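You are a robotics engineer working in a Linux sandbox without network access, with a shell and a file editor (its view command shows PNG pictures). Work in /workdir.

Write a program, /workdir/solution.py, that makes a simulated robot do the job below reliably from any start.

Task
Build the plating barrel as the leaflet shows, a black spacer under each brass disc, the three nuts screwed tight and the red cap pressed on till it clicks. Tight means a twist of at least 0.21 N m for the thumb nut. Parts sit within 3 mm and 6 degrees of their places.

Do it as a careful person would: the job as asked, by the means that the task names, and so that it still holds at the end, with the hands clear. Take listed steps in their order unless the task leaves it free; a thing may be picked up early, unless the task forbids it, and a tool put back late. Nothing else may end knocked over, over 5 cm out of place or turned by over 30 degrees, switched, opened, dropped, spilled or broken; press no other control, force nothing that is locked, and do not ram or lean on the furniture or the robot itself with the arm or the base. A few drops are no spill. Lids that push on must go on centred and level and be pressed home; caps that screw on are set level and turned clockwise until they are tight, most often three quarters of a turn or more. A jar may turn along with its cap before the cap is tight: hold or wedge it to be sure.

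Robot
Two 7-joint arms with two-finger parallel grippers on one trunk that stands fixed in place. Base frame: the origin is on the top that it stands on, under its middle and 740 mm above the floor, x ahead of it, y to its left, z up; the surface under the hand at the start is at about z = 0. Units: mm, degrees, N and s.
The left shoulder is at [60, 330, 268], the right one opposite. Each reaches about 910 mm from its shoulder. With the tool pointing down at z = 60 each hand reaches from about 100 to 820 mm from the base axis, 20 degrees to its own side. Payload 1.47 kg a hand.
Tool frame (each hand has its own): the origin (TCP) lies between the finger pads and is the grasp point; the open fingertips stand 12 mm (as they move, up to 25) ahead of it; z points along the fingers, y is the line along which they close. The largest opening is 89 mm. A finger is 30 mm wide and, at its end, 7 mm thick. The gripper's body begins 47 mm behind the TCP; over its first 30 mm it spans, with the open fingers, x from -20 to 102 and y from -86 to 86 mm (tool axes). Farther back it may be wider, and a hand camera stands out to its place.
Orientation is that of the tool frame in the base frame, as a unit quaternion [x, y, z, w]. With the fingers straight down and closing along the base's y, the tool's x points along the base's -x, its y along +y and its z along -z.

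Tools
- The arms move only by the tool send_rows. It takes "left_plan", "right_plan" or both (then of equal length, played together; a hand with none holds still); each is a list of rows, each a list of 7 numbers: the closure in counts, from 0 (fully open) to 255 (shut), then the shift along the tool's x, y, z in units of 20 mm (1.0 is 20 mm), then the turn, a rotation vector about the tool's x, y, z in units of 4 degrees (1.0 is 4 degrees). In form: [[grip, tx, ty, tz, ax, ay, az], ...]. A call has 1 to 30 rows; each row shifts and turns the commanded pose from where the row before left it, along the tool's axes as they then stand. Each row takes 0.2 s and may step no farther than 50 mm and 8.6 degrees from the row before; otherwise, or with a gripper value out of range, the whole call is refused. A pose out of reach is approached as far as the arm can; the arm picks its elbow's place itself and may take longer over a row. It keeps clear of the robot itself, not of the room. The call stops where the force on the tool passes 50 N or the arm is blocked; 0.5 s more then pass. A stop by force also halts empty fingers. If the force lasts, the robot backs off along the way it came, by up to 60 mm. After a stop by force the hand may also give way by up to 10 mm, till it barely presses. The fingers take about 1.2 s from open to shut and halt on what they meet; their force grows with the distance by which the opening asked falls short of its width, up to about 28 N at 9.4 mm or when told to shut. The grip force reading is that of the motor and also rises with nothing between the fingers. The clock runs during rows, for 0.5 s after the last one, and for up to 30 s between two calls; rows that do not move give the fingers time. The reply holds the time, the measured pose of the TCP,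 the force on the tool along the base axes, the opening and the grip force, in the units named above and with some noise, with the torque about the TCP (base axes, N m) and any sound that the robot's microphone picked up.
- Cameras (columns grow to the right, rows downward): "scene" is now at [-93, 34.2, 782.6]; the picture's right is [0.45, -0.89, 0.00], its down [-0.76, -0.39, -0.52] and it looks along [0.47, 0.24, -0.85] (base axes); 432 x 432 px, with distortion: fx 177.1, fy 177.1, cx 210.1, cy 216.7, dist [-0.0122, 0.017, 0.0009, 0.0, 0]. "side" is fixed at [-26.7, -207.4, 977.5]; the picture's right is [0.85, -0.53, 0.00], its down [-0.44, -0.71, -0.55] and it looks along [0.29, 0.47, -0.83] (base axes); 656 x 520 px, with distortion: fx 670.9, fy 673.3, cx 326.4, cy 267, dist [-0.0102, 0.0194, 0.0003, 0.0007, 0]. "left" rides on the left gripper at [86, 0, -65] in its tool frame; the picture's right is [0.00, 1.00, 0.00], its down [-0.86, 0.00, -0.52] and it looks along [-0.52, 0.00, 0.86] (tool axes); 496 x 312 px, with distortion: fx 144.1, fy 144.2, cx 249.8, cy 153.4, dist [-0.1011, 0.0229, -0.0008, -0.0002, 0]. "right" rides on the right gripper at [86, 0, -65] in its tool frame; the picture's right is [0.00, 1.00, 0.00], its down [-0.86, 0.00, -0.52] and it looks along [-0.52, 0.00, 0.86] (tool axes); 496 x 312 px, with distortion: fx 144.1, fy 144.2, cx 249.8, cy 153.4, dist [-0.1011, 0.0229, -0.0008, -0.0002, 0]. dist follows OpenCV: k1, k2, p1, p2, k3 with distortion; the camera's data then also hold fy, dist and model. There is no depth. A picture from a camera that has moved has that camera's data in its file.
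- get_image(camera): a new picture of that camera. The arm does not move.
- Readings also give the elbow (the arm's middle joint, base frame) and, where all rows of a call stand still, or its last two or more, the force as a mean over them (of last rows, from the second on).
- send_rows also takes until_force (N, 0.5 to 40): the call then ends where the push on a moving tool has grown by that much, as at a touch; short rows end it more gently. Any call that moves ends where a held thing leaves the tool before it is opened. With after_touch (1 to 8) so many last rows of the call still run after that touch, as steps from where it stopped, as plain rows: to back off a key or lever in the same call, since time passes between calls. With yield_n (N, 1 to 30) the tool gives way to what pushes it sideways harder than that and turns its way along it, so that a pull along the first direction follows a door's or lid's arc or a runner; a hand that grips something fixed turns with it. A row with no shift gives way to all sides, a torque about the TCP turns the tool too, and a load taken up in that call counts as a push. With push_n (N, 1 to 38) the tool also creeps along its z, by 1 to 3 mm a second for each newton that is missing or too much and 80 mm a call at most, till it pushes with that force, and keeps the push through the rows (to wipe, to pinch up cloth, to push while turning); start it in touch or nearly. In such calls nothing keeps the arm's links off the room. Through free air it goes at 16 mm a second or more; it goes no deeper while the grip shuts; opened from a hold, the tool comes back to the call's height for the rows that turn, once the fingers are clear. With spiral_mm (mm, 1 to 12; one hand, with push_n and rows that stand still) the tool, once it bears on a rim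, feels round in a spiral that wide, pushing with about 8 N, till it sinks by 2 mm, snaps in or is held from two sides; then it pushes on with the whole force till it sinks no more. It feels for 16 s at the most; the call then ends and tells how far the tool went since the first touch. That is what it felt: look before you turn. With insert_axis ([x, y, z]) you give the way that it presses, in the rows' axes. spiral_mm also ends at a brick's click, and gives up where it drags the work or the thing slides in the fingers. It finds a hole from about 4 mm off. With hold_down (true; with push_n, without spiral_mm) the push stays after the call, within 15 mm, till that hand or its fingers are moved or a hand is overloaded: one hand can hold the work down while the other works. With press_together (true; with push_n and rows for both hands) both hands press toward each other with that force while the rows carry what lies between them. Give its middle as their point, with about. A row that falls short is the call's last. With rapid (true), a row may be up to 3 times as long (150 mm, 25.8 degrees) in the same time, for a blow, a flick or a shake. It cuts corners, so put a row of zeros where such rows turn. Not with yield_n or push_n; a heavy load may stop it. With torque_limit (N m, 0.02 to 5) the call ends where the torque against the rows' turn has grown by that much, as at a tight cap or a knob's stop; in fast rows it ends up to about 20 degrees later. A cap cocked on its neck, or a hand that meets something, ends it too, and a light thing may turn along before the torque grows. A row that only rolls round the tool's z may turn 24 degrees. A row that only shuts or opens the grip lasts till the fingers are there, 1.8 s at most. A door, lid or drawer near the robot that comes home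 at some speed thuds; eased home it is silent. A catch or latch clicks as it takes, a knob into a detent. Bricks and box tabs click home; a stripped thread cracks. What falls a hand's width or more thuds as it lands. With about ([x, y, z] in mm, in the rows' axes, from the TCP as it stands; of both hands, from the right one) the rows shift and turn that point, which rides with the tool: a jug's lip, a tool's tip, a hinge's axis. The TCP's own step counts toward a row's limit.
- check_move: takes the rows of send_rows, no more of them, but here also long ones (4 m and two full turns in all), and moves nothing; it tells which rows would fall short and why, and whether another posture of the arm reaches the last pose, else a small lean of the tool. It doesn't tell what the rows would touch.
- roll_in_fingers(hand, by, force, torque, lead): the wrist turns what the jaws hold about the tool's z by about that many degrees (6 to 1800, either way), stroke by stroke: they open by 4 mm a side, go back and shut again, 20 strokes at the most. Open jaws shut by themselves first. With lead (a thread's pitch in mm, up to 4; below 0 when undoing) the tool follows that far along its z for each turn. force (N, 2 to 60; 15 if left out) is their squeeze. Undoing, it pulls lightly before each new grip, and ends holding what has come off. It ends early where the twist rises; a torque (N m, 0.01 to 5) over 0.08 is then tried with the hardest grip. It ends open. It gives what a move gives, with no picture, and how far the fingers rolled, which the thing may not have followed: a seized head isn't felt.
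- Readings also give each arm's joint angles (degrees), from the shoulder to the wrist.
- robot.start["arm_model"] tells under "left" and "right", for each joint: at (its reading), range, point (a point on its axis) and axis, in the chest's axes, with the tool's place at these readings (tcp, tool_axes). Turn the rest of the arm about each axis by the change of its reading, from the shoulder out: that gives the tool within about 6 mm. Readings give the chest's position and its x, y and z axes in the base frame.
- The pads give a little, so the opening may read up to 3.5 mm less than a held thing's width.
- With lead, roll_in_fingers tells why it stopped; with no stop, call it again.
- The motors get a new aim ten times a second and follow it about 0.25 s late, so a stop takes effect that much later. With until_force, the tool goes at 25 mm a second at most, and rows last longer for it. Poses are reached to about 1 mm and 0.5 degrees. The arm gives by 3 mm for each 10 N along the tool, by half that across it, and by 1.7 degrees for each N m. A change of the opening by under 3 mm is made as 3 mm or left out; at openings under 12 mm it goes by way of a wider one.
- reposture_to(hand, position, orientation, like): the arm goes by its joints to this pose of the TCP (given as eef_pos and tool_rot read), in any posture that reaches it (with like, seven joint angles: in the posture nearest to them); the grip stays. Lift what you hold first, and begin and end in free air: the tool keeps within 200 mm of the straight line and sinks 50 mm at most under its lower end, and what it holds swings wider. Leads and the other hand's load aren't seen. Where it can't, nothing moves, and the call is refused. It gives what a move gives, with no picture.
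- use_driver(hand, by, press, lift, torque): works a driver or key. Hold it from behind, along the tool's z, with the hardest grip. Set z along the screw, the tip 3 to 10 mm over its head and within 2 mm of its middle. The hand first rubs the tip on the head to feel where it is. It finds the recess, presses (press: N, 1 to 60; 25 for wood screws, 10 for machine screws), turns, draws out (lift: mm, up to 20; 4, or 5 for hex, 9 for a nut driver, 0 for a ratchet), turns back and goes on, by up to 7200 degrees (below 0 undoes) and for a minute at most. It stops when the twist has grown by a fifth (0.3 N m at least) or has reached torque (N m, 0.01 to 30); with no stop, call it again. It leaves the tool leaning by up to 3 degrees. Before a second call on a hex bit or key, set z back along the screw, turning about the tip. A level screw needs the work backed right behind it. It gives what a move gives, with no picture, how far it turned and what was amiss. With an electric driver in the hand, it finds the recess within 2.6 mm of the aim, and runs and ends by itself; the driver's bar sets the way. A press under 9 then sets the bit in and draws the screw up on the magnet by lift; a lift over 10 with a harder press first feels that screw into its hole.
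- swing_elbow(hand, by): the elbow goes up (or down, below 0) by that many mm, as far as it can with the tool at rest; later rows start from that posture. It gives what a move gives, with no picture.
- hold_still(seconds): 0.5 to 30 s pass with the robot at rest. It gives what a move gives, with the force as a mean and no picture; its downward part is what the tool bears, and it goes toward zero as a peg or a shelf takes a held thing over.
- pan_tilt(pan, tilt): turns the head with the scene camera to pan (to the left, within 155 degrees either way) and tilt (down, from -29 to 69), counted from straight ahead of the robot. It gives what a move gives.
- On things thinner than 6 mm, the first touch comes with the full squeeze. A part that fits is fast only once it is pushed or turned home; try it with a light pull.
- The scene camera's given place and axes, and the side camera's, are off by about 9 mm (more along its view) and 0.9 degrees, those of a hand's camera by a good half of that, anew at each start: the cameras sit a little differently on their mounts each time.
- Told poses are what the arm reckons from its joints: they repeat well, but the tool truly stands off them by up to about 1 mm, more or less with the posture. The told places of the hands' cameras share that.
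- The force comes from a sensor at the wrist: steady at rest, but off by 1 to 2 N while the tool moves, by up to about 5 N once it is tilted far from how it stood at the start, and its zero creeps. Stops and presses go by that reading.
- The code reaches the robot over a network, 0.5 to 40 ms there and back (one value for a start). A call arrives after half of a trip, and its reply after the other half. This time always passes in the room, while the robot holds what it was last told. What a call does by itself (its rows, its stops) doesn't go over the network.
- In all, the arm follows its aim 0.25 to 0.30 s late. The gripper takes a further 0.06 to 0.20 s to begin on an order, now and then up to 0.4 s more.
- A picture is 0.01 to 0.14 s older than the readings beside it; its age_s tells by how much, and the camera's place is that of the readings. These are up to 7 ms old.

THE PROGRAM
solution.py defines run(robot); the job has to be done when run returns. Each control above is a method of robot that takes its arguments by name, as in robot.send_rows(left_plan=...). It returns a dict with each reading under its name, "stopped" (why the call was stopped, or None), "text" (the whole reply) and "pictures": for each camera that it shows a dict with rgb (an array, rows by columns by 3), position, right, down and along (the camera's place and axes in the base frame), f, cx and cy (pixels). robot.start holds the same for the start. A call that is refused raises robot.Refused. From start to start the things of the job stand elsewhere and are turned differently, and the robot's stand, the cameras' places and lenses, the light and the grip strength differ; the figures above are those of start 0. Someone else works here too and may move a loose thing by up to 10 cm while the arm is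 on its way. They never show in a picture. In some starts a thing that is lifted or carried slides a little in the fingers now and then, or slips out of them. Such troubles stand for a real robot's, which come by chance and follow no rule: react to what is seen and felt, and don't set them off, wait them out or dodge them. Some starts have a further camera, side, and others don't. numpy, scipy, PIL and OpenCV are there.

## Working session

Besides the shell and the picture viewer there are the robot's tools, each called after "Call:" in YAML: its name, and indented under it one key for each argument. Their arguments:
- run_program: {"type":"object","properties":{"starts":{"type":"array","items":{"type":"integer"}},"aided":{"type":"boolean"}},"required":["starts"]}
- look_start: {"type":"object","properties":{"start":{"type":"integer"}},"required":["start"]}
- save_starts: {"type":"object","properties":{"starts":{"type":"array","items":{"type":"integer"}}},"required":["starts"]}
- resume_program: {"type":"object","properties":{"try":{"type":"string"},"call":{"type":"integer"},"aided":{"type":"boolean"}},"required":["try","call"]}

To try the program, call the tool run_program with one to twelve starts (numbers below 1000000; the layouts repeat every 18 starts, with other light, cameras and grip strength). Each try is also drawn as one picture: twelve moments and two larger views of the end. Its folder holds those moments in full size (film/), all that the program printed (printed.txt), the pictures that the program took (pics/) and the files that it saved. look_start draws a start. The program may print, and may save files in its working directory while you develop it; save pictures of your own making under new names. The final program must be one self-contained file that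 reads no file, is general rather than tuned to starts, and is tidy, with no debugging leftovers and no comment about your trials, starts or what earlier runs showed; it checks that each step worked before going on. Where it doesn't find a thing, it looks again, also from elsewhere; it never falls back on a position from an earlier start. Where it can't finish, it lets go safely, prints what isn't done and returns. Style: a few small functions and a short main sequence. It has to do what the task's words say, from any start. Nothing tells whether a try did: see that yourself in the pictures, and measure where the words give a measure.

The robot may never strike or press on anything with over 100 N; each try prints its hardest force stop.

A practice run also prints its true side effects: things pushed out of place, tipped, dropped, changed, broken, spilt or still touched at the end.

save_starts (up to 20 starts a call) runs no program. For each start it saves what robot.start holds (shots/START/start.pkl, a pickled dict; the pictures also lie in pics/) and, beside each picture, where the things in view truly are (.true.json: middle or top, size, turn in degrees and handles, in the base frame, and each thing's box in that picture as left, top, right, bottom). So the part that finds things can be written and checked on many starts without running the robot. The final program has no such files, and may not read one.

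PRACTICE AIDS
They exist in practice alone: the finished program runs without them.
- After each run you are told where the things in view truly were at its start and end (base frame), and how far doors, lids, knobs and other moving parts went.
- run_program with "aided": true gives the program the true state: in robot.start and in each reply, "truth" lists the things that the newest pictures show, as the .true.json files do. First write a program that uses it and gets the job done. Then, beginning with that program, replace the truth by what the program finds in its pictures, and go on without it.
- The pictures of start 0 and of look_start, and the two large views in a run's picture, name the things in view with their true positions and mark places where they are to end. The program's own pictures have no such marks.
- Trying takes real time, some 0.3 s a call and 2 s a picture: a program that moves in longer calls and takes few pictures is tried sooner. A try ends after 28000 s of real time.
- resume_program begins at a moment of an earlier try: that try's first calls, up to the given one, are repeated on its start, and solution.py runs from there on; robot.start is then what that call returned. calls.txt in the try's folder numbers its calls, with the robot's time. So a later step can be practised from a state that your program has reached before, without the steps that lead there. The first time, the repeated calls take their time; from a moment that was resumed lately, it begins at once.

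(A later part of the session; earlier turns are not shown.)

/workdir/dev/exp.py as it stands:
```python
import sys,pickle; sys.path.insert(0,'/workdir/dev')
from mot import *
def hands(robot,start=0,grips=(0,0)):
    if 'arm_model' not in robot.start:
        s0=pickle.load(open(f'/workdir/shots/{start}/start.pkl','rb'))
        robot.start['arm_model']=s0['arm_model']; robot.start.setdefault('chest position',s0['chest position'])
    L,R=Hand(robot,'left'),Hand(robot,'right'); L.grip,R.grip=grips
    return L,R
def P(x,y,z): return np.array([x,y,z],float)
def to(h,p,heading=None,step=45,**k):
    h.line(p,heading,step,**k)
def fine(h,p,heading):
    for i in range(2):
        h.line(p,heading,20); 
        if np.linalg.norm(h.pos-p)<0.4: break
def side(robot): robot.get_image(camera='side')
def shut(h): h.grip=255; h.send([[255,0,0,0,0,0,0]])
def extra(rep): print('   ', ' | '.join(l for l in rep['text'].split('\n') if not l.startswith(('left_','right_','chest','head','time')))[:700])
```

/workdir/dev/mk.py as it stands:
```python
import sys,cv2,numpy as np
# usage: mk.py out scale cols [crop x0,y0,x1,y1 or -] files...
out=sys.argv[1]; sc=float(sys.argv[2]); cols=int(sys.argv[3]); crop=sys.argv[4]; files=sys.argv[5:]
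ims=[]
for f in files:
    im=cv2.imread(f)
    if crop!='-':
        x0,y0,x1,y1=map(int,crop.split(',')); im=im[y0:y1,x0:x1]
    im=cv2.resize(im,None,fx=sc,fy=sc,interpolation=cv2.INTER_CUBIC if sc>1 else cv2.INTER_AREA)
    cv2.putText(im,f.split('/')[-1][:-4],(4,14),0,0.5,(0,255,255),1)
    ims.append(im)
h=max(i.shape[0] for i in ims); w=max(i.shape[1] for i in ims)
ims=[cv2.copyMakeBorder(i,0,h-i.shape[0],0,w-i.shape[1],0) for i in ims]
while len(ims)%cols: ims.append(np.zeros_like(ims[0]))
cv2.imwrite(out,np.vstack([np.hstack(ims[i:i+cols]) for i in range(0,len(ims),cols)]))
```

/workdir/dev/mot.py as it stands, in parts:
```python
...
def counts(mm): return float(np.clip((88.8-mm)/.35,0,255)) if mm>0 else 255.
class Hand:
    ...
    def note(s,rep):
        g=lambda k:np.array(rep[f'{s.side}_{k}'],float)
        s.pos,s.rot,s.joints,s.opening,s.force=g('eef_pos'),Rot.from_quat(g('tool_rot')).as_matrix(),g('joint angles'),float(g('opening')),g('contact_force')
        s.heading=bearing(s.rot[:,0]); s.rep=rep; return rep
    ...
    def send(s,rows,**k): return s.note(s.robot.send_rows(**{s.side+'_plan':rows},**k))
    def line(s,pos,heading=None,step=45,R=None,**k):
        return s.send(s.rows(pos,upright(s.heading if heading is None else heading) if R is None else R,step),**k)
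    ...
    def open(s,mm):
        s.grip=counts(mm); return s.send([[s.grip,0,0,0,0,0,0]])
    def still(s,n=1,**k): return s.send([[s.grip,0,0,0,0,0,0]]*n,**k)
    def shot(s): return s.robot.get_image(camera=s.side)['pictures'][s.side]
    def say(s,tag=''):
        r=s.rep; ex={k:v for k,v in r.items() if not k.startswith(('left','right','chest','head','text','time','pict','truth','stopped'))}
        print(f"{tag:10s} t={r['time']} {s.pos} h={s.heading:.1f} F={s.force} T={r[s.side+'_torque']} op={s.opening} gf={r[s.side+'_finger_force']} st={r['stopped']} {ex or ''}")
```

Call:
resume_program:
  try: "008_start0"
  call: 23

```text
start 0: the program ran to its end; ended at 205 s after 42 calls; force stops 0; side effects: none; picture: runs/012_start0/film.png
truly, at the start (base frame, mm): barrel gear wheel middle [300.0, 238.0, 65.0], turned -91.0 degrees; punched panel middle [197.0, 415.0, 53.0], turned -77.0 degrees; punched panel middle [230.0, 423.0, 53.0], turned -77.0 degrees; punched panel middle [263.0, 431.0, 53.0], turned -77.0 degrees; punched panel middle [296.0, 438.0, 53.0], turned -77.0 degrees; punched panel middle [329.0, 446.0, 53.0], turned -77.0 degrees; punched panel middle [363.0, 454.0, 53.0], turned -77.0 degrees; contact rod middle [350.0, 55.0, 74.0], turned -90.0 degrees; spacer middle [432.0, 322.0, 8.0], turned -93.0 degrees; contact disc middle [429.0, 268.0, 4.0], turned -123.0 degrees; spacer middle [447.0, 171.0, 8.0], turned 116.0 degrees; contact disc middle [288.0, -1.0, 22.0], turned -90.0 degrees; spacer middle [170.0, 223.0, 8.0], turned -7.0 degrees; contact disc middle [288.0, -57.0, 22.0], turned -90.0 degrees; end plate middle [237.0, 614.0, 12.0], turned 161.0 degrees; bearing bush middle [161.0, 284.0,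 11.0], turned -16.0 degrees
truly, at the end (base frame, mm): barrel gear wheel middle [299.0, 244.0, 65.0], turned -92.0 degrees; punched panel middle [197.0, 415.0, 53.0], turned -77.0 degrees; punched panel middle [230.0, 423.0, 53.0], turned -77.0 degrees; punched panel middle [263.0, 431.0, 53.0], turned -77.0 degrees; punched panel middle [296.0, 438.0, 53.0], turned -77.0 degrees; punched panel middle [329.0, 446.0, 53.0], turned -77.0 degrees; punched panel middle [363.0, 454.0, 53.0], turned -77.0 degrees; contact rod middle [299.0, 244.0, 82.0], turned -91.0 degrees; spacer middle [432.0, 322.0, 8.0], turned -93.0 degrees; contact disc middle [429.0, 268.0, 4.0], turned -123.0 degrees; spacer middle [447.0, 171.0, 8.0], turned 116.0 degrees; contact disc middle [288.0, -1.0, 22.0], turned -90.0 degrees; spacer middle [170.0, 223.0, 8.0], turned -7.0 degrees; contact disc middle [288.0, -57.0, 22.0], turned -90.0 degrees; end plate middle [300.0, 244.0, 119.0], turned 148.0 degrees; bearing bush middle [161.0, 284.0, 11.0], turned -16.0 degrees
at         t=32.3 [237.4 613.4  34.5] h=101.0 F=[ 0.1 -0.1  0.1] T=[0.01, 0.01, 0.01] op=56.0 gf=0.0 st=None 
shut       t=33.7 [237.3 613.2  34.5] h=101.0 F=[-0.2 -0.7  1.2] T=[0.05, 0.22, 0.06] op=37.5 gf=27.7 st=None 
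up         t=35.4 [237.  614.  229.5] h=101.0 F=[ 0.1 -0.2 -2.3] T=[0.02, 0.0, 0.01] op=37.5 gf=28.0 st=None 
near       t=40.5 [299.6 238.5 171.5] h=89.1 F=[-0.1 -0.2 -2.4] T=[0.03, -0.01, 0.01] op=37.5 gf=27.4 st=None 
down       t=43.6 [299.6 238.4 141.1] h=88.5 F=[-0.2 -0.1 -2.3] T=[0.02, 0.0, 0.01] op=37.5 gf=27.3 st=stopped in row 13 (left hand): the force on the tool changed by as much as was asked; the commanded pose now lies on the row's line, as far along as the tool got 
at         t=51.4 [140.2  77.5  27.7] h=0.2 F=[ 0.  -0.2  0.2] T=[0.02, 0.0, 0.0] op=50.5 gf=0.0 st=None 
shut       t=52.7 [140.2  77.6  27.8] h=-0.1 F=[ 0.1 -0.2  0.3] T=[0.02, 0.0, 0.01] op=30.0 gf=28.1 st=None 
down       t=59.2 [300.9 299.1 151.8] h=-0.1 F=[ 0.7 -0.4  0.5] T=[0.0, 0.0, 0.0] op=30.0 gf=28.3 st=stopped in row 7 (left hand): the force on the tool changed by as much as was asked; the commanded pose now lies on the row's line, as far along as the tool got 
roll       t=102.1 [299.4 302.  150.8] h=179.3 F=[0. 0. 0.] T=[0.0, -0.01, 0.0] op=44.8 gf=0.0 st=None {'fingers rolled': 720.0, 'strokes': 5}
    fingers rolled: 720.0 | strokes: 5
roll       t=153.8 [301.4 302.9 148.8] h=178.9 F=[-0.1 -0.2  0.1] T=[0.02, -0.03, 0.0] op=44.8 gf=0.2 st=None {'fingers rolled': 720.0, 'strokes': 5}
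    fingers rolled: 720.0 | strokes: 5
roll       t=204.7 [301.4 304.7 145.8] h=178.1 F=[ 0.1 -0.4 -0.1] T=[0.05, 0.0, 0.01] op=44.5 gf=0.1 st=None {'fingers rolled': 720.0, 'strokes': 5}
    fingers rolled: 720.0 | strokes: 5
```

```bash
cd /workdir; cat runs/012_start0/calls.txt | sed -n 24,80p | tr '\n' ';'; python dev/mk.py view/a.png 1.6 4 125,40,375,290 $(ls runs/012_start0/pics/*_left.png | tail -16)
```

```text
24 27.1 s reposture_to;25 28.3 s send_rows;26 29.8 s reposture_to;27 30.8 s send_rows;28 32.3 s send_rows;29 33.7 s send_rows;30 33.7 s get_image;31 35.4 s send_rows;32 35.4 s get_image;33 36.8 s reposture_to;34 38.4 s reposture_to;35 38.4 s get_image;36 39.2 s send_rows;37 39.2 s get_image;38 40.5 s send_rows;39 40.5 s get_image;40 43.6 s send_rows;41 43.6 s get_image;42 43.6 s get_image;43 44.8 s send_rows;44 45.7 s send_rows;45 45.7 s get_image;46 47.4 s reposture_to;47 48.7 s send_rows;48 48.7 s get_image;49 51.4 s send_rows;50 52.7 s send_rows;51 52.7 s get_image;52 54.3 s send_rows;53 56.3 s reposture_to;54 56.3 s get_image;55 57.2 s send_rows;56 57.2 s get_image;57 59.2 s send_rows;58 59.2 s get_image;59 59.2 s get_image;60 102.1 s roll_in_fingers;61 102.1 s get_image;62 153.8 s roll_in_fingers;63 153.8 s get_image;64 204.7 s roll_in_fingers;65 204.7 s get_image;
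```

View /workdir/view/a.png

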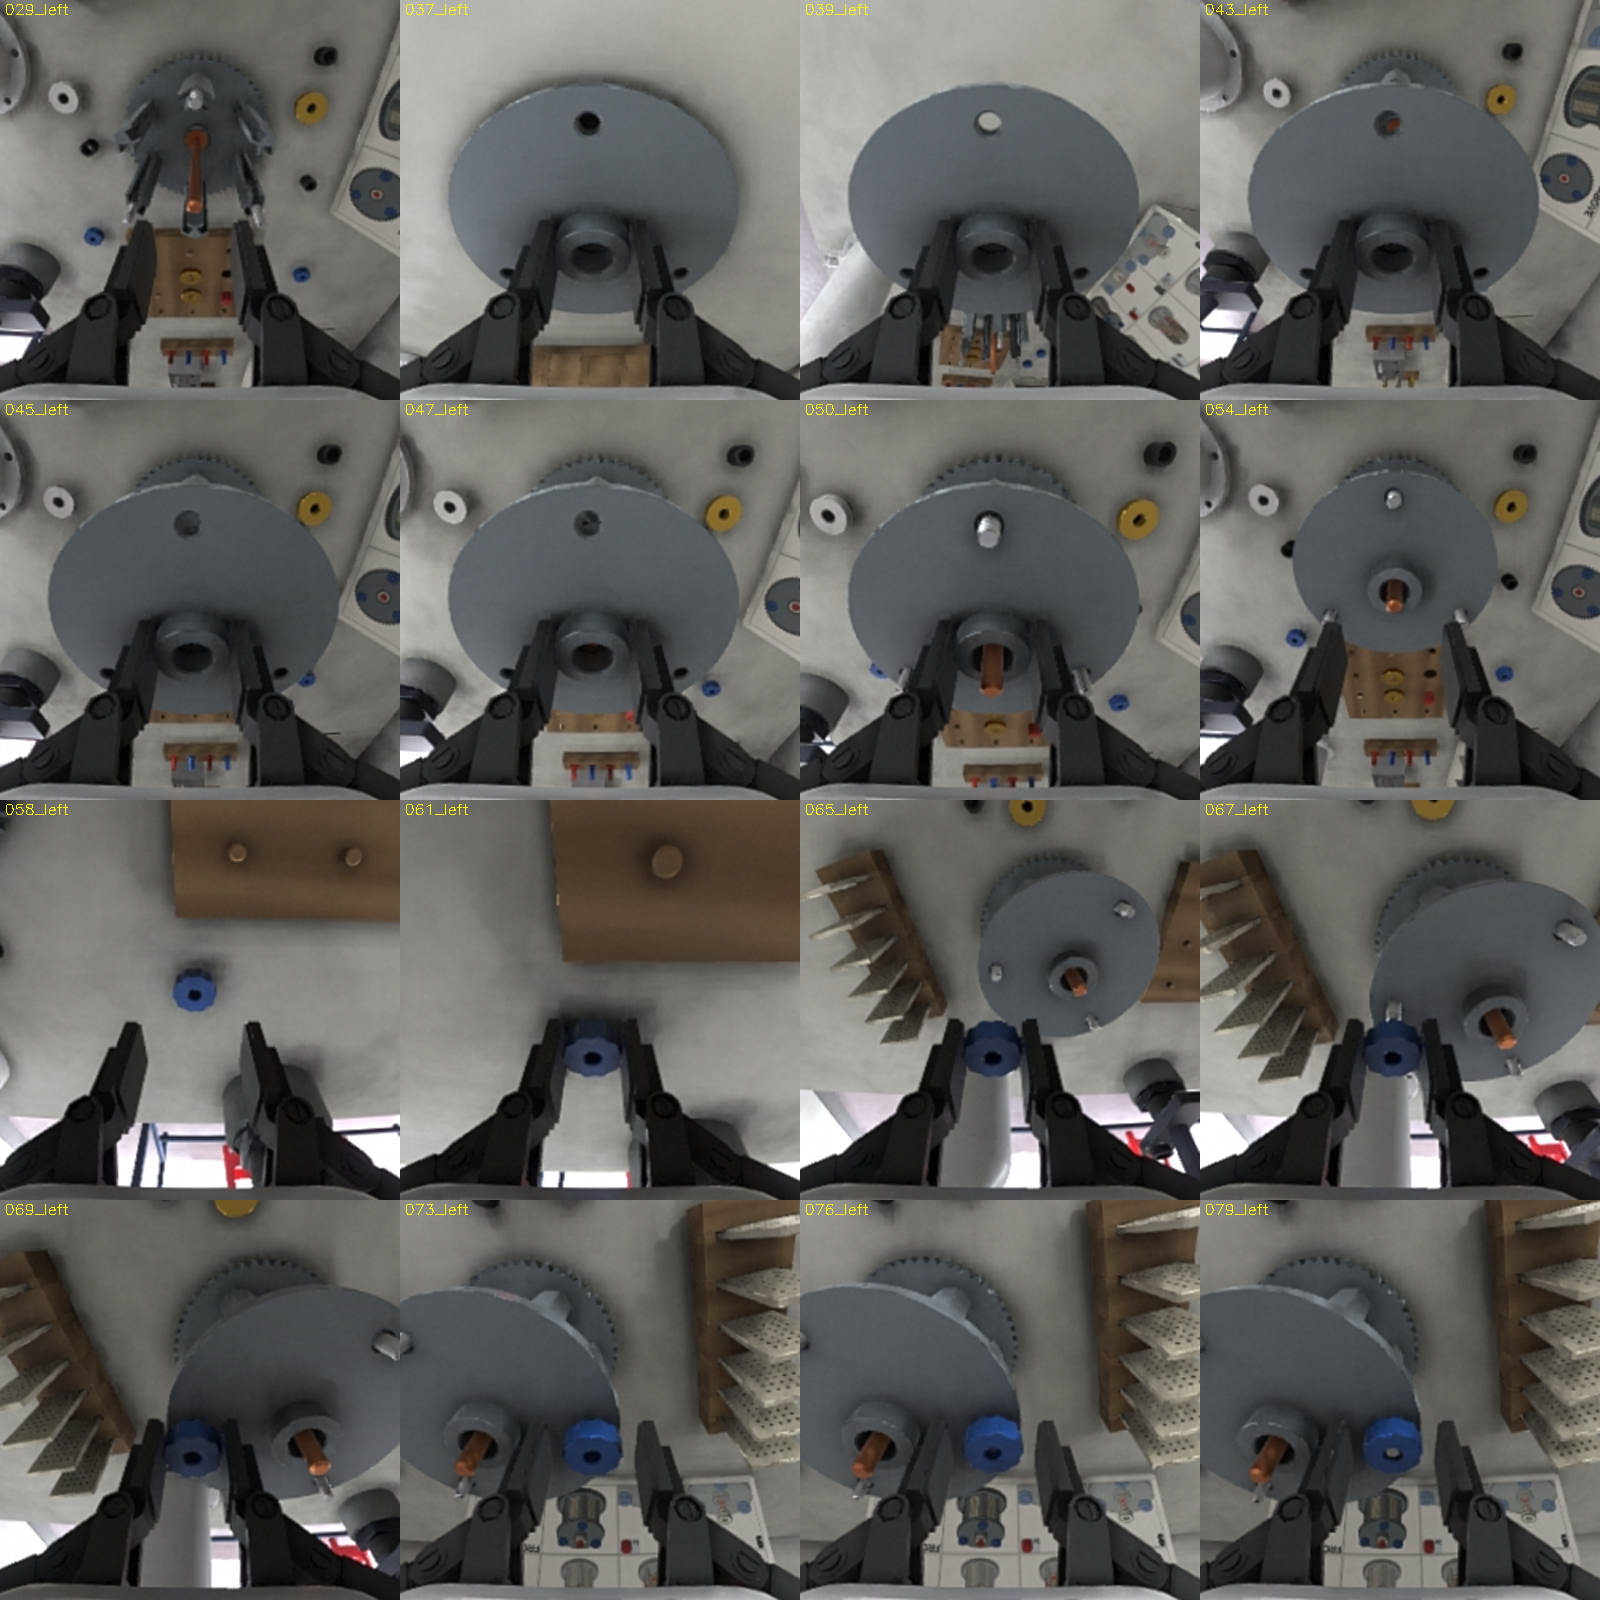

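```bash
cd /workdir; cat > solution.py <<'E'
import sys; sys.path.insert(0,'/workdir/dev')
from exp import *
def run(robot):
    L,R=hands(robot,0,(counts(44),0))
    L.say('start')
    for i in range(3):
        rep=L.note(robot.roll_in_fingers(hand='left',by=720,lead=1.25,torque=0.3)); L.say('roll'); extra(rep); L.shot()
        if rep['fingers rolled']<700: break
    shut(L); L.say('shut')
    for i in range(6):
        L.send([[255,0,0,0,0,0,.5],[255,0,0,0,0,0,0],[255,0,0,0,0,0,0]]); L.say('twist')
    L.shot(); L.open(44); L.line(L.pos+[0,0,60]); L.shot()
E
```

```text
(no output)
```

Call:
resume_program:
  try: "012_start0"
  call: 65

```text
start 0: the program ran to its end; ended at 240 s after 13 calls; force stops 0; side effects: none; picture: runs/013_start0/film.png
truly, at the start (base frame, mm): barrel gear wheel middle [300.0, 238.0, 65.0], turned -91.0 degrees; punched panel middle [197.0, 415.0, 53.0], turned -77.0 degrees; punched panel middle [230.0, 423.0, 53.0], turned -77.0 degrees; punched panel middle [263.0, 431.0, 53.0], turned -77.0 degrees; punched panel middle [296.0, 438.0, 53.0], turned -77.0 degrees; punched panel middle [329.0, 446.0, 53.0], turned -77.0 degrees; punched panel middle [363.0, 454.0, 53.0], turned -77.0 degrees; contact rod middle [350.0, 55.0, 74.0], turned -90.0 degrees; spacer middle [432.0, 322.0, 8.0], turned -93.0 degrees; contact disc middle [429.0, 268.0, 4.0], turned -123.0 degrees; spacer middle [447.0, 171.0, 8.0], turned 116.0 degrees; contact disc middle [288.0, -1.0, 22.0], turned -90.0 degrees; spacer middle [170.0, 223.0, 8.0], turned -7.0 degrees; contact disc middle [288.0, -57.0, 22.0], turned -90.0 degrees; end plate middle [237.0, 614.0, 12.0], turned 161.0 degrees; bearing bush middle [161.0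, 284.0, 11.0], turned -16.0 degrees
truly, at the end (base frame, mm): barrel gear wheel middle [251.0, 339.0, 65.0], turned 145.0 degrees; punched panel middle [198.0, 448.0, 53.0], turned -85.0 degrees; punched panel middle [232.0, 451.0, 53.0], turned -85.0 degrees; punched panel middle [265.0, 454.0, 53.0], turned -85.0 degrees; punched panel middle [299.0, 458.0, 53.0], turned -85.0 degrees; punched panel middle [333.0, 461.0, 53.0], turned -85.0 degrees; punched panel middle [367.0, 464.0, 53.0], turned -85.0 degrees; contact rod middle [251.0, 339.0, 82.0], turned 146.0 degrees; spacer middle [432.0, 322.0, 8.0], turned -93.0 degrees; contact disc middle [429.0, 268.0, 4.0], turned -123.0 degrees; spacer middle [447.0, 171.0, 8.0], turned 116.0 degrees; contact disc middle [288.0, -1.0, 22.0], turned -90.0 degrees; spacer middle [170.0, 223.0, 8.0], turned -7.0 degrees; contact disc middle [288.0, -57.0, 22.0], turned -90.0 degrees; end plate middle [251.0, 339.0, 119.0], turned 25.0 degrees; bearing bush middle [144.0, 298.0, 11.0], turned 67.0 degrees
07, 127.11, 1.56, 74.43, 147.71], 'range': [[-175.0, 175.0], [-116.0, 118.0], [-175.0, 175.0], [-3.0, 181.0], [-175.0, 175.0], [-95.0, 178.0], [-175.0, 175.0]], 'point': [[60.0, 330.0, 0.0], [60.0, 330.0, 0.0], [-27.4, 267.3, 272.6], [14.3, 292.7, 291.8], [312.0, 478.2, 274.2], [312.0, 478.2, 274.2], [376.2, 518.7, 177.2]], 'axis': [[0.0, 0.0, -1.0], [-0.5827, 0.8127, 0.0], [0.2984, 0.214, -0.9302], [-0.5276, 0.8491, 0.0261], [-0.8143, -0.5143, 0.2692], [-0.534, 0.8455, -0.0002], [0.0005, 0.0006, 1.0]], 'slides': [False, False, False, False, False, False, False], 'tcp': [376.1, 518.6, 27.4], 'tool_axes': [[-1.0, 0.0002, 0.0005], [0.0002, 1.0, -0.0006], [-0.0005, -0.0006, -1.0]]}, 'right': {'at': [36.28, 12.33, 6.54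, 87.8, -1.38, 80.03, -137.01], 'range': [[-175.0, 175.0], [-116.0, 118.0], [-175.0, 175.0], [-3.0, 181.0], [-175.0, 175.0], [-95.0, 178.0], [-175.0, 175.0]], 'point': [[60.0, -330.0, 0.0], [60.0, -330.0, 0.0], [110.4, -293.0, 286.3], [148.0, -258.0, 275.1], [406.1, -20.5, 291.7], [406.1, -20.5, 291.7], [461.6, 31.2, 194.6]], 'axis': [[0.0, 0.0, 1.0], [-0.5918, 0.8061, 0.0], [0.1721, 0.1263, 0.977], [-0.6776, 0.735, 0.0243], [0.7211, 0.6706, -0.1744], [-0.6809, 0.7323, 0.0006], [-0.0013, -0.0004, -1.0]], 'slides': [False, False, False, False, False, False, False], 'tcp': [461.4, 31.1, 44.8], 'tool_axes': [[-1.0, 0.0013, 0.0013], [0.0013, 1.0, -0.0004], [-0.0013, -0.0004, -1.0]]}}}
roll       t=229.9 [301.6 304.3 146.7] h=-92.8 F=[ 0.  -0.2  0.1] T=[0.03, 0.0, 0.0] op=44.8 gf=0.0 st=the twist at the wrist rose to the torque asked for {'fingers rolled': 143.0, 'strokes': 3}
    fingers rolled: 143.0 | strokes: 3 | stopped: the twist at the wrist rose to the torque asked for
shut       t=231.5 [301.6 304.3 146.8] h=-92.8 F=[ 0.1 -0.1  0.2] T=[0.02, -0.03, -0.01] op=30.0 gf=27.8 st=None 
twist      t=232.6 [301.5 304.3 146.8] h=-94.5 F=[ 0.8 -0.6  0.2] T=[0.08, 0.2, 0.14] op=30.0 gf=27.8 st=None 
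twist      t=233.8 [301.4 304.4 146.7] h=-96.4 F=[ 0.4 -0.1  0.1] T=[0.07, 0.17, 0.21] op=30.0 gf=28.2 st=None 
twist      t=234.9 [301.4 304.4 146.7] h=-98.4 F=[-1.   0.1  0.7] T=[-0.01, -0.14, 0.18] op=30.0 gf=28.0 st=None 
twist      t=236.1 [301.2 304.3 146.7] h=-100.5 F=[ 1.3 -0.5  0.1] T=[0.09, 0.06, 0.1] op=30.0 gf=28.1 st=None 
twist      t=237.2 [301.3 304.4 146.7] h=-102.6 F=[ 0.4 -0.1  0.2] T=[0.06, 0.02, 0.14] op=29.5 gf=28.0 st=None 
twist      t=238.3 [301.3 304.5 146.7] h=-104.4 F=[-0.1 -0.3  0.7] T=[0.03, 0.04, 0.19] op=29.5 gf=28.0 st=None
```

```bash
cd /workdir; cat > solution.py <<'E'
import sys; sys.path.insert(0,'/workdir/dev')
from exp import *
def run(robot):
    L,R=hands(robot,0,(255,0))
    robot.start.pop('arm_model'); L.note(robot.start)
    C=L.pos.copy(); total=0
    def tell(tag): print(f"{tag:8s} t={L.rep['time']} {L.pos} h={L.heading:.1f} F={L.force} Tz={L.rep['left_torque'][2]} op={L.opening} J={L.joints} {L.rep['stopped'] or ''} {L.rep.get('heard','')}")
    def roll(deg,rate,**k):
        n=int(np.ceil(abs(deg)/rate)); L.send([[L.grip,0,0,0,0,0,deg/n/4]]*n,**k)
    tell('start')
    for i in range(12):
        h0=L.heading; deg=(150 if i==0 else 300); slow=total>1700
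        if slow: deg=min(deg,240)
        roll(deg,8 if slow else 24,push_n=3,torque_limit=0.08); tell('screw')
        total+=(h0-L.heading)%360; print(total)
        if L.rep['stopped']: break
        L.open(40); roll(-300,24); tell('back'); L.line(P(C[0],C[1],L.pos[2])); shut(L); tell('shut')
    L.shot()
    L.still(3); tell('rest')
    L.still(5,push_n=20); tell('push')
    for i in range(10):
        L.send([[255,0,0,0,0,0,.5],[255,0,0,0,0,0,0],[255,0,0,0,0,0,0]],push_n=20); tell('twist')
        if abs(L.rep['left_torque'][2])>.45: break
    L.shot(); L.open(44); L.line(L.pos+[0,0,60]); L.shot()
E
```

```text
(no output)
```

Call:
resume_program:
  try: "012_start0"
  call: 59

```text
start 0: the program ran to its end; ended at 149 s after 53 calls; force stops 0; side effects: none; picture: runs/014_start0/film.png
truly, at the start (base frame, mm): barrel gear wheel middle [300.0, 238.0, 65.0], turned -91.0 degrees; punched panel middle [197.0, 415.0, 53.0], turned -77.0 degrees; punched panel middle [230.0, 423.0, 53.0], turned -77.0 degrees; punched panel middle [263.0, 431.0, 53.0], turned -77.0 degrees; punched panel middle [296.0, 438.0, 53.0], turned -77.0 degrees; punched panel middle [329.0, 446.0, 53.0], turned -77.0 degrees; punched panel middle [363.0, 454.0, 53.0], turned -77.0 degrees; contact rod middle [350.0, 55.0, 74.0], turned -90.0 degrees; spacer middle [432.0, 322.0, 8.0], turned -93.0 degrees; contact disc middle [429.0, 268.0, 4.0], turned -123.0 degrees; spacer middle [447.0, 171.0, 8.0], turned 116.0 degrees; contact disc middle [288.0, -1.0, 22.0], turned -90.0 degrees; spacer middle [170.0, 223.0, 8.0], turned -7.0 degrees; contact disc middle [288.0, -57.0, 22.0], turned -90.0 degrees; end plate middle [237.0, 614.0, 12.0], turned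 161.0 degrees; bearing bush middle [161.0, 284.0, 11.0], turned -16.0 degrees
truly, at the end (base frame, mm): barrel gear wheel middle [301.0, 239.0, 65.0], turned -94.0 degrees; punched panel middle [197.0, 415.0, 53.0], turned -77.0 degrees; punched panel middle [230.0, 423.0, 53.0], turned -77.0 degrees; punched panel middle [263.0, 431.0, 53.0], turned -77.0 degrees; punched panel middle [296.0, 438.0, 53.0], turned -77.0 degrees; punched panel middle [329.0, 446.0, 53.0], turned -77.0 degrees; punched panel middle [363.0, 454.0, 53.0], turned -77.0 degrees; contact rod middle [301.0, 239.0, 82.0], turned -92.0 degrees; spacer middle [432.0, 322.0, 8.0], turned -93.0 degrees; contact disc middle [429.0, 268.0, 4.0], turned -123.0 degrees; spacer middle [447.0, 171.0, 8.0], turned 116.0 degrees; contact disc middle [288.0, -1.0, 22.0], turned -90.0 degrees; spacer middle [170.0, 223.0, 8.0], turned -7.0 degrees; contact disc middle [288.0, -57.0, 22.0], turned -90.0 degrees; end plate middle [301.0, 240.0, 119.0], turned 146.0 degrees; bearing bush middle [161.0, 284.0, 11.0], turned -16.0 degrees
-47.7  -29.3  166.   -24.7   60.1 -122.9]  
1650.9954257341783
back     t=116.6 [301.  300.  143.7] h=150.5 F=[ 0.  -0.1  0.1] Tz=0.0 op=40.5 J=[-26.9 -50.8  35.4 165.6  30.4  62.5 132.8]  
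shut     t=119.1 [300.7 299.3 143.4] h=150.3 F=[0.8 2.3 0.6] Tz=0.01 op=30.0 J=[-27.  -50.3  35.3 165.4  30.2  62.7 132.7]  
screw    t=123.1 [300.8 299.6 142.3] h=-150.2 F=[2.7 1.4 1.4] Tz=-0.03 op=30.0 J=[  34.8  -47.2  -29.1  165.9  -24.3   59.9 -123.3]  
1951.5429190105826
back     t=127.4 [300.3 299.  141.8] h=150.2 F=[0.  0.  0.1] Tz=-0.01 op=40.8 J=[-26.8 -50.1  35.4 165.5  30.2  62.4 132.8]  
shut     t=129.5 [301.2 299.4 141.7] h=150.2 F=[-0.3 -0.9  0.5] Tz=0.03 op=29.5 J=[-26.9 -49.8  35.4 165.4  30.1  62.3 132.8]  
screw    t=132.1 [301.2 299.3 141.5] h=77.1 F=[-1.5  0.   1.8] Tz=0.02 op=29.5 J=[-11.7 -44.4  20.2 166.6  16.7  57.2  71. ] stopped in row 11 (left hand): the torque grew by the amount asked; the commanded pose is now the measured one 
2024.659575407085
rest     t=133.2 [301.3 299.4 141.5] h=77.2 F=[-0.1  0.1  0.5] Tz=0.04 op=29.5 J=[-11.7 -44.5  20.3 166.6  16.7  57.2  71.1]  
push     t=134.8 [302.6 299.3 141.6] h=77.1 F=[-9.6  1.7 21.1] Tz=-0.06 op=29.5 J=[-11.7 -44.   20.3 166.4  16.6  56.9  71. ]  
twist    t=135.9 [302.8 299.4 141.6] h=75.1 F=[-8.   0.3 20.3] Tz=0.08 op=29.5 J=[-11.4 -43.8  19.8 166.4  16.3  56.8  69.2]  
twist    t=137.1 [303.9 299.3 141.4] h=73.2 F=[-5.4  2.7 19.7] Tz=0.11 op=29.5 J=[-11.1 -43.5  19.5 166.3  15.9  56.6  67.6]  
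twist    t=138.2 [304.4 299.3 141.4] h=71.4 F=[-3.8  3.2 18.5] Tz=0.04 op=29.5 J=[-10.7 -43.2  19.1 166.2  15.6  56.4  66. ]  
twist    t=139.3 [304.6 299.3 141.3] h=69.5 F=[-3.6  5.1 20.4] Tz=0.16 op=29.5 J=[-10.3 -43.1  18.7 166.2  15.2  56.3  64.4]  
twist    t=140.5 [304.6 299.3 141.3] h=67.3 F=[-3.5  1.4 20.6] Tz=0.15 op=29.5 J=[ -9.9 -43.   18.2 166.2  14.9  56.2  62.5]  
twist    t=141.6 [304.6 299.2 141.3] h=65.5 F=[-2.8  0.6 20.1] Tz=0.19 op=29.5 J=[ -9.5 -42.9  17.8 166.2  14.6  56.2  61. ]  
twist    t=142.8 [304.6 299.2 141.3] h=63.6 F=[-3.3  1.1 20.4] Tz=0.2 op=29.5 J=[ -9.1 -42.8  17.4 166.2  14.2  56.1  59.4]  
twist    t=143.9 [304.6 299.2 141.3] h=61.3 F=[-3.2  1.3 20.2] Tz=0.18 op=29.5 J=[ -8.7 -42.7  16.9 166.3  13.8  56.   57.4]  
twist    t=145.0 [304.7 299.2 141.3] h=59.3 F=[-3.1  1.6 19.7] Tz=0.21 op=29.5 J=[ -8.3 -42.7  16.5 166.3  13.5  55.9  55.8]  
twist    t=146.2 [304.7 299.2 141.3] h=57.4 F=[-4.3  0.8 22.3] Tz=0.2 op=29.5 J=[ -7.9 -42.6  16.1 166.3  13.1  55.8  54.1]
```

```bash
cd /workdir; cut -c1-200 runs/014_start0/printed.txt | head -36; cat runs/014_start0/calls.txt | tail -22 | tr '\n' ';'
```

```text
start    t=59.2 [300.7 299.3 151.8] h=-0.1 F=[ 0.6 -0.4  0.6] Tz=0.0 op=30.0 J=[  7.  -43.4   0.3 165.9   0.3  57.7   6.9]  
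screw    t=61.3 [300.3 299.1 151.4] h=-150.0 F=[-1.1  0.8  3. ] Tz=0.03 op=30.0 J=[  38.   -49.4  -30.9  164.8  -26.2   63.  -120.6]  
149.86751267064886
back     t=65.6 [300.5 299.2 150.6] h=150.5 F=[-0.2 -0.1  0.1] Tz=0.01 op=40.0 J=[-26.1 -50.6  34.  164.6  28.5  63.9 134.1]  
shut     t=67.7 [300.3 299.5 150.6] h=150.3 F=[-0.1 -0.2  0.5] Tz=0.0 op=30.0 J=[-25.9 -50.7  33.4 164.8  28.7  63.8 133.5]  
screw    t=72.7 [300.4 299.4 149.6] h=-149.9 F=[0.4 0.1 0.3] Tz=0.02 op=30.0 J=[  36.8  -49.   -30.3  165.2  -25.5   62.1 -121.5]  
450.0831117687656
back     t=77.0 [300.6 299.2 148.7] h=150.2 F=[-0.1 -0.2  0. ] Tz=0.01 op=40.5 J=[-26.4 -50.9  34.3 165.   29.3  63.6 133.1]  
shut     t=78.9 [301.1 299.3 148.7] h=150.1 F=[-0.6 -0.4  0.1] Tz=0.02 op=29.2 J=[-26.8 -50.1  34.2 164.5  29.1  63.8 132.9]  
screw    t=82.4 [301.3 299.8 147.6] h=-150.0 F=[2.5 0.9 0. ] Tz=0.03 op=29.2 J=[  36.   -48.1  -29.7  165.3  -24.9   61.3 -122.3]  
750.15728933575
back     t=86.7 [301.1 299.5 147.3] h=150.3 F=[-0.1 -0.1  0. ] Tz=0.01 op=40.5 J=[-26.9 -50.4  34.8 164.9  29.4  63.4 133.1]  
shut     t=88.8 [300.2 299.4 147.6] h=150.0 F=[0.6 1.8 0.4] Tz=0.03 op=30.0 J=[-26.6 -50.7  34.6 165.   29.3  63.5 132.9]  
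screw    t=92.3 [300.  299.4 146.2] h=-149.9 F=[0.2 0.4 0.4] Tz=0.02 op=30.0 J=[  35.7  -48.4  -29.7  165.7  -24.8   61.1 -122.3]  
1050.0112497217435
back     t=96.6 [300.4 299.2 146.3] h=150.3 F=[0.2 0.  0.1] Tz=0.0 op=40.8 J=[-26.9 -50.6  35.2 165.   29.7  63.3 133.2]  
shut     t=98.7 [300.9 299.2 146.2] h=150.1 F=[0.9 1.2 0.6] Tz=-0.01 op=29.5 J=[-26.8 -50.5  34.8 165.1  29.7  63.2 132.7]  
screw    t=102.7 [300.7 299.6 144.9] h=-150.3 F=[-1.2 -0.9  3.4] Tz=0.01 op=29.5 J=[  35.6  -47.9  -29.6  165.7  -24.8   60.7 -122.8]  
1350.4479317424702
back     t=107.0 [300.7 298.7 144.3] h=150.5 F=[ 0.3 -0.1 -0.2] Tz=0.01 op=40.5 J=[-26.9 -50.2  35.2 165.2  30.   63.  133. ]  
shut     t=108.8 [300.7 299.9 144.4] h=150.3 F=[-0.1 -0.2  0.1] Tz=0.03 op=29.5 J=[-26.7 -50.6  35.  165.5  30.   62.7 132.8]  
screw    t=112.3 [300.8 299.9 143.5] h=-150.2 F=[-0.7 -1.3  1. ] Tz=-0.02 op=29.5 J=[  35.1  -47.7  -29.3  166.   -24.7   60.1 -122.9]  
1650.9954257341783
back     t=116.6 [301.  300.  143.7] h=150.5 F=[ 0.  -0.1  0.1] Tz=0.0 op=40.5 J=[-26.9 -50.8  35.4 165.6  30.4  62.5 132.8]  
shut     t=119.1 [300.7 299.3 143.4] h=150.3 F=[0.8 2.3 0.6] Tz=0.01 op=30.0 J=[-27.  -50.3  35.3 165.4  30.2  62.7 132.7]  
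screw    t=123.1 [300.8 299.6 142.3] h=-150.2 F=[2.7 1.4 1.4] Tz=-0.03 op=30.0 J=[  34.8  -47.2  -29.1  165.9  -24.3   59.9 -123.3]  
1951.5429190105826
back     t=127.4 [300.3 299.  141.8] h=150.2 F=[0.  0.  0.1] Tz=-0.01 op=40.8 J=[-26.8 -50.1  35.4 165.5  30.2  62.4 132.8]  
shut     t=129.5 [301.2 299.4 141.7] h=150.2 F=[-0.3 -0.9  0.5] Tz=0.03 op=29.5 J=[-26.9 -49.8  35.4 165.4  30.1  62.3 132.8]  
screw    t=132.1 [301.2 299.3 141.5] h=77.1 F=[-1.5  0.   1.8] Tz=0.02 op=29.5 J=[-11.7 -44.4  20.2 166.6  16.7  57.2  71. ] stopped in row 11 (left hand): the torque grew by the amount asked; the com
2024.659575407085
rest     t=133.2 [301.3 299.4 141.5] h=77.2 F=[-0.1  0.1  0.5] Tz=0.04 op=29.5 J=[-11.7 -44.5  20.3 166.6  16.7  57.2  71.1]  
push     t=134.8 [302.6 299.3 141.6] h=77.1 F=[-9.6  1.7 21.1] Tz=-0.06 op=29.5 J=[-11.7 -44.   20.3 166.4  16.6  56.9  71. ]  
twist    t=135.9 [302.8 299.4 141.6] h=75.1 F=[-8.   0.3 20.3] Tz=0.08 op=29.5 J=[-11.4 -43.8  19.8 166.4  16.3  56.8  69.2]  
twist    t=137.1 [303.9 299.3 141.4] h=73.2 F=[-5.4  2.7 19.7] Tz=0.11 op=29.5 J=[-11.1 -43.5  19.5 166.3  15.9  56.6  67.6]  
twist    t=138.2 [304.4 299.3 141.4] h=71.4 F=[-3.8  3.2 18.5] Tz=0.04 op=29.5 J=[-10.7 -43.2  19.1 166.2  15.6  56.4  66. ]  
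91 124.2 s send_rows;92 127.4 s send_rows;93 128.1 s send_rows;94 129.5 s send_rows;95 132.1 s send_rows;96 132.1 s get_image;97 133.2 s send_rows;98 134.8 s send_rows;99 135.9 s send_rows;100 137.1 s send_rows;101 138.2 s send_rows;102 139.3 s send_rows;103 140.5 s send_rows;104 141.6 s send_rows;105 142.8 s send_rows;106 143.9 s send_rows;107 145.0 s send_rows;108 146.2 s send_rows;109 146.2 s get_image;110 148.2 s send_rows;111 149.1 s send_rows;112 149.1 s get_image;
```

```bash
cd /workdir; cat > solution.py <<'E'
import sys; sys.path.insert(0,'/workdir/dev')
from exp import *
def run(robot):
    L,R=hands(robot,0,(255,0))
    robot.start.pop('arm_model'); L.note(robot.start)
    def tell(tag): print(f"{tag:8s} t={L.rep['time']} {L.pos} h={L.heading:.1f} F={L.force} T={L.rep['left_torque']} op={L.opening} {L.rep['stopped'] or ''} {L.rep.get('heard','')}")
    tell('start')
    for i in range(24):
        L.send([[255,0,0,0,0,0,1],[255,0,0,0,0,0,0],[255,0,0,0,0,0,0]],push_n=20 if i<12 else 32); tell('twist')
        if i%4==3: L.shot()
    print(L.rep['text'][:600])
    L.shot(); L.open(44); L.line(L.pos+[0,0,60]); L.shot()
E
```

```text
(no output)
```

Call:
resume_program:
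  try: "014_start0"
  call: 108

```text
start 0: the program ran to its end; ended at 176 s after 34 calls; force stops 0; side effects: none; picture: runs/015_start0/film.png
truly, at the start (base frame, mm): barrel gear wheel middle [300.0, 238.0, 65.0], turned -91.0 degrees; punched panel middle [197.0, 415.0, 53.0], turned -77.0 degrees; punched panel middle [230.0, 423.0, 53.0], turned -77.0 degrees; punched panel middle [263.0, 431.0, 53.0], turned -77.0 degrees; punched panel middle [296.0, 438.0, 53.0], turned -77.0 degrees; punched panel middle [329.0, 446.0, 53.0], turned -77.0 degrees; punched panel middle [363.0, 454.0, 53.0], turned -77.0 degrees; contact rod middle [350.0, 55.0, 74.0], turned -90.0 degrees; spacer middle [432.0, 322.0, 8.0], turned -93.0 degrees; contact disc middle [429.0, 268.0, 4.0], turned -123.0 degrees; spacer middle [447.0, 171.0, 8.0], turned 116.0 degrees; contact disc middle [288.0, -1.0, 22.0], turned -90.0 degrees; spacer middle [170.0, 223.0, 8.0], turned -7.0 degrees; contact disc middle [288.0, -57.0, 22.0], turned -90.0 degrees; end plate middle [237.0, 614.0, 12.0], turned 161.0 degrees; bearing bush middle [161.0, 284.0, 11.0], turned -16.0 degrees
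truly, at the end (base frame, mm): barrel gear wheel middle [301.0, 239.0, 65.0], turned -95.0 degrees; punched panel middle [197.0, 415.0, 53.0], turned -77.0 degrees; punched panel middle [230.0, 423.0, 53.0], turned -77.0 degrees; punched panel middle [263.0, 431.0, 53.0], turned -77.0 degrees; punched panel middle [296.0, 438.0, 53.0], turned -77.0 degrees; punched panel middle [329.0, 446.0, 53.0], turned -77.0 degrees; punched panel middle [363.0, 454.0, 53.0], turned -77.0 degrees; contact rod middle [301.0, 239.0, 82.0], turned -94.0 degrees; spacer middle [432.0, 322.0, 8.0], turned -93.0 degrees; contact disc middle [429.0, 268.0, 4.0], turned -123.0 degrees; spacer middle [447.0, 171.0, 8.0], turned 116.0 degrees; contact disc middle [288.0, -1.0, 22.0], turned -90.0 degrees; spacer middle [170.0, 223.0, 8.0], turned -7.0 degrees; contact disc middle [288.0, -57.0, 22.0], turned -90.0 degrees; end plate middle [301.0, 240.0, 119.0], turned 145.0 degrees; bearing bush middle [161.0, 284.0, 11.0], turned -16.0 degrees
5  
twist    t=151.9 [304.5 299.3 141.6] h=37.6 F=[-2.8  0.9 19.3] T=[0.04, 0.36, 0.19] op=29.5  
twist    t=153.0 [304.5 299.3 141.6] h=33.7 F=[-2.7  1.  19.6] T=[0.03, 0.38, 0.22] op=29.5  
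twist    t=154.2 [304.5 299.3 141.6] h=29.8 F=[-4.1  0.6 22.1] T=[0.07, 0.44, 0.21] op=29.5  
twist    t=155.3 [304.5 299.3 141.6] h=25.2 F=[-4.2  0.9 22.3] T=[0.05, 0.38, 0.22] op=29.5  
twist    t=156.5 [304.5 299.4 141.6] h=21.3 F=[-2.6  0.6 19.3] T=[0.09, 0.34, 0.2] op=29.5  
twist    t=157.6 [304.5 299.4 141.6] h=17.8 F=[-2.5  1.  19.4] T=[0.06, 0.36, 0.23] op=29.5  
twist    t=158.7 [304.5 299.4 141.6] h=13.6 F=[-2.6  0.5 19.3] T=[0.05, 0.32, 0.18] op=29.5  
twist    t=159.9 [304.5 299.5 141.6] h=9.4 F=[-4.4  1.8 22.1] T=[-0.16, 0.25, 0.17] op=29.5  
twist    t=161.0 [304.8 299.5 141.6] h=5.6 F=[-10.9   2.5  33.8] T=[-0.18, 0.43, 0.26] op=29.5  
twist    t=162.2 [305.5 299.4 141.4] h=1.6 F=[-8.8  4.2 33.3] T=[-0.14, 0.42, 0.24] op=29.5  
twist    t=163.3 [305.9 299.4 141.3] h=-2.2 F=[-7.7  4.9 32.6] T=[-0.21, 0.4, 0.23] op=29.5  
twist    t=164.4 [306.2 299.4 141.3] h=-6.5 F=[-8.6  3.8 32.6] T=[-0.2, 0.38, 0.3] op=29.5  
twist    t=165.6 [306.4 299.3 141.3] h=-10.3 F=[-7.7  4.3 31. ] T=[-0.17, 0.42, 0.31] op=29.5  
twist    t=166.8 [306.7 299.1 141.4] h=-14.2 F=[-4.3  1.7 30.4] T=[-0.17, 0.49, 0.34] op=29.5  
twist    t=167.9 [306.7 299.2 141.5] h=-18.4 F=[-5.2  2.7 31.1] T=[-0.31, 0.4, 0.27] op=29.5  
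twist    t=169.0 [306.9 299.2 141.5] h=-22.3 F=[-4.6  2.3 30.7] T=[-0.17, 0.45, 0.25] op=29.5  
twist    t=170.2 [307.1 299.  141.5] h=-26.3 F=[-5.2  2.5 31.2] T=[-0.33, 0.44, 0.28] op=29.2  
twist    t=171.3 [307.2 298.9 141.5] h=-30.3 F=[-4.9  2.1 31.1] T=[-0.18, 0.5, 0.28] op=29.2  
twist    t=172.4 [307.6 298.7 141.5] h=-34.4 F=[-3.  -1.3 29.6] T=[-0.18, 0.58, 0.26] op=29.2  
twist    t=173.6 [307.7 298.6 141.5] h=-38.5 F=[-4.6 -0.6 32. ] T=[-0.17, 0.53, 0.19] op=29.5  
time: 173.6
left_eef_pos: [307.7, 298.6, 141.5]
left_tool_rot: [0.944, -0.33, 0.005, 0.003]
left_contact_force: [-4.6, -0.6, 32.0]
left_mean force: [-5.09, -1.46, 32.69]
left_torque: [-0.17, 0.53, 0.19]
left_opening: 29.5
left_finger_force: 28.4
left_joint angles: [11.6, -40.9, -5.0, 166.4, -3.6, 54.0, -28.7]
left_elbow: [-87.8, 364.9, 523.9]
right_eef_pos: [349.7, -250.1, 300.2]
right_tool_rot: [0.708, -0.706, 0.001, 0.0]
right_contact_force: [-0.3, -0.1, 0.0]
right_mean force: [-0.2, 0.06, 0.13]
right_torque: [0.02, -0.04, 0.0]
right_opening: 88.8
right_finger_force: 0.0
right_joint angles:
```

```bash
cd /workdir; head -6 runs/015_start0/printed.txt | cut -c1-200; python dev/mk.py view/a.png 3 4 185,130,315,260 $(ls runs/014_start0/pics/*_left.png | tail -3) $(ls runs/015_start0/pics/*_left.png | tail -8)
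```

```text
start    t=146.2 [304.5 299.3 141.6] h=57.4 F=[-4.3  0.8 22.3] T=[0.05, 0.43, 0.2] op=29.5  
twist    t=147.3 [304.5 299.3 141.6] h=53.7 F=[-3.   1.1 19.6] T=[0.04, 0.4, 0.19] op=29.5  
twist    t=148.4 [304.5 299.3 141.6] h=49.4 F=[-2.9  1.4 19.5] T=[0.05, 0.39, 0.19] op=29.5  
twist    t=149.6 [304.5 299.3 141.6] h=45.6 F=[-2.8  0.6 19.4] T=[0.05, 0.38, 0.22] op=29.5  
twist    t=150.7 [304.5 299.3 141.6] h=41.6 F=[-3.   1.4 19.9] T=[0.06, 0.39, 0.19] op=29.5  
twist    t=151.9 [304.5 299.3 141.6] h=37.6 F=[-2.8  0.9 19.3] T=[0.04, 0.36, 0.19] op=29.5  
```

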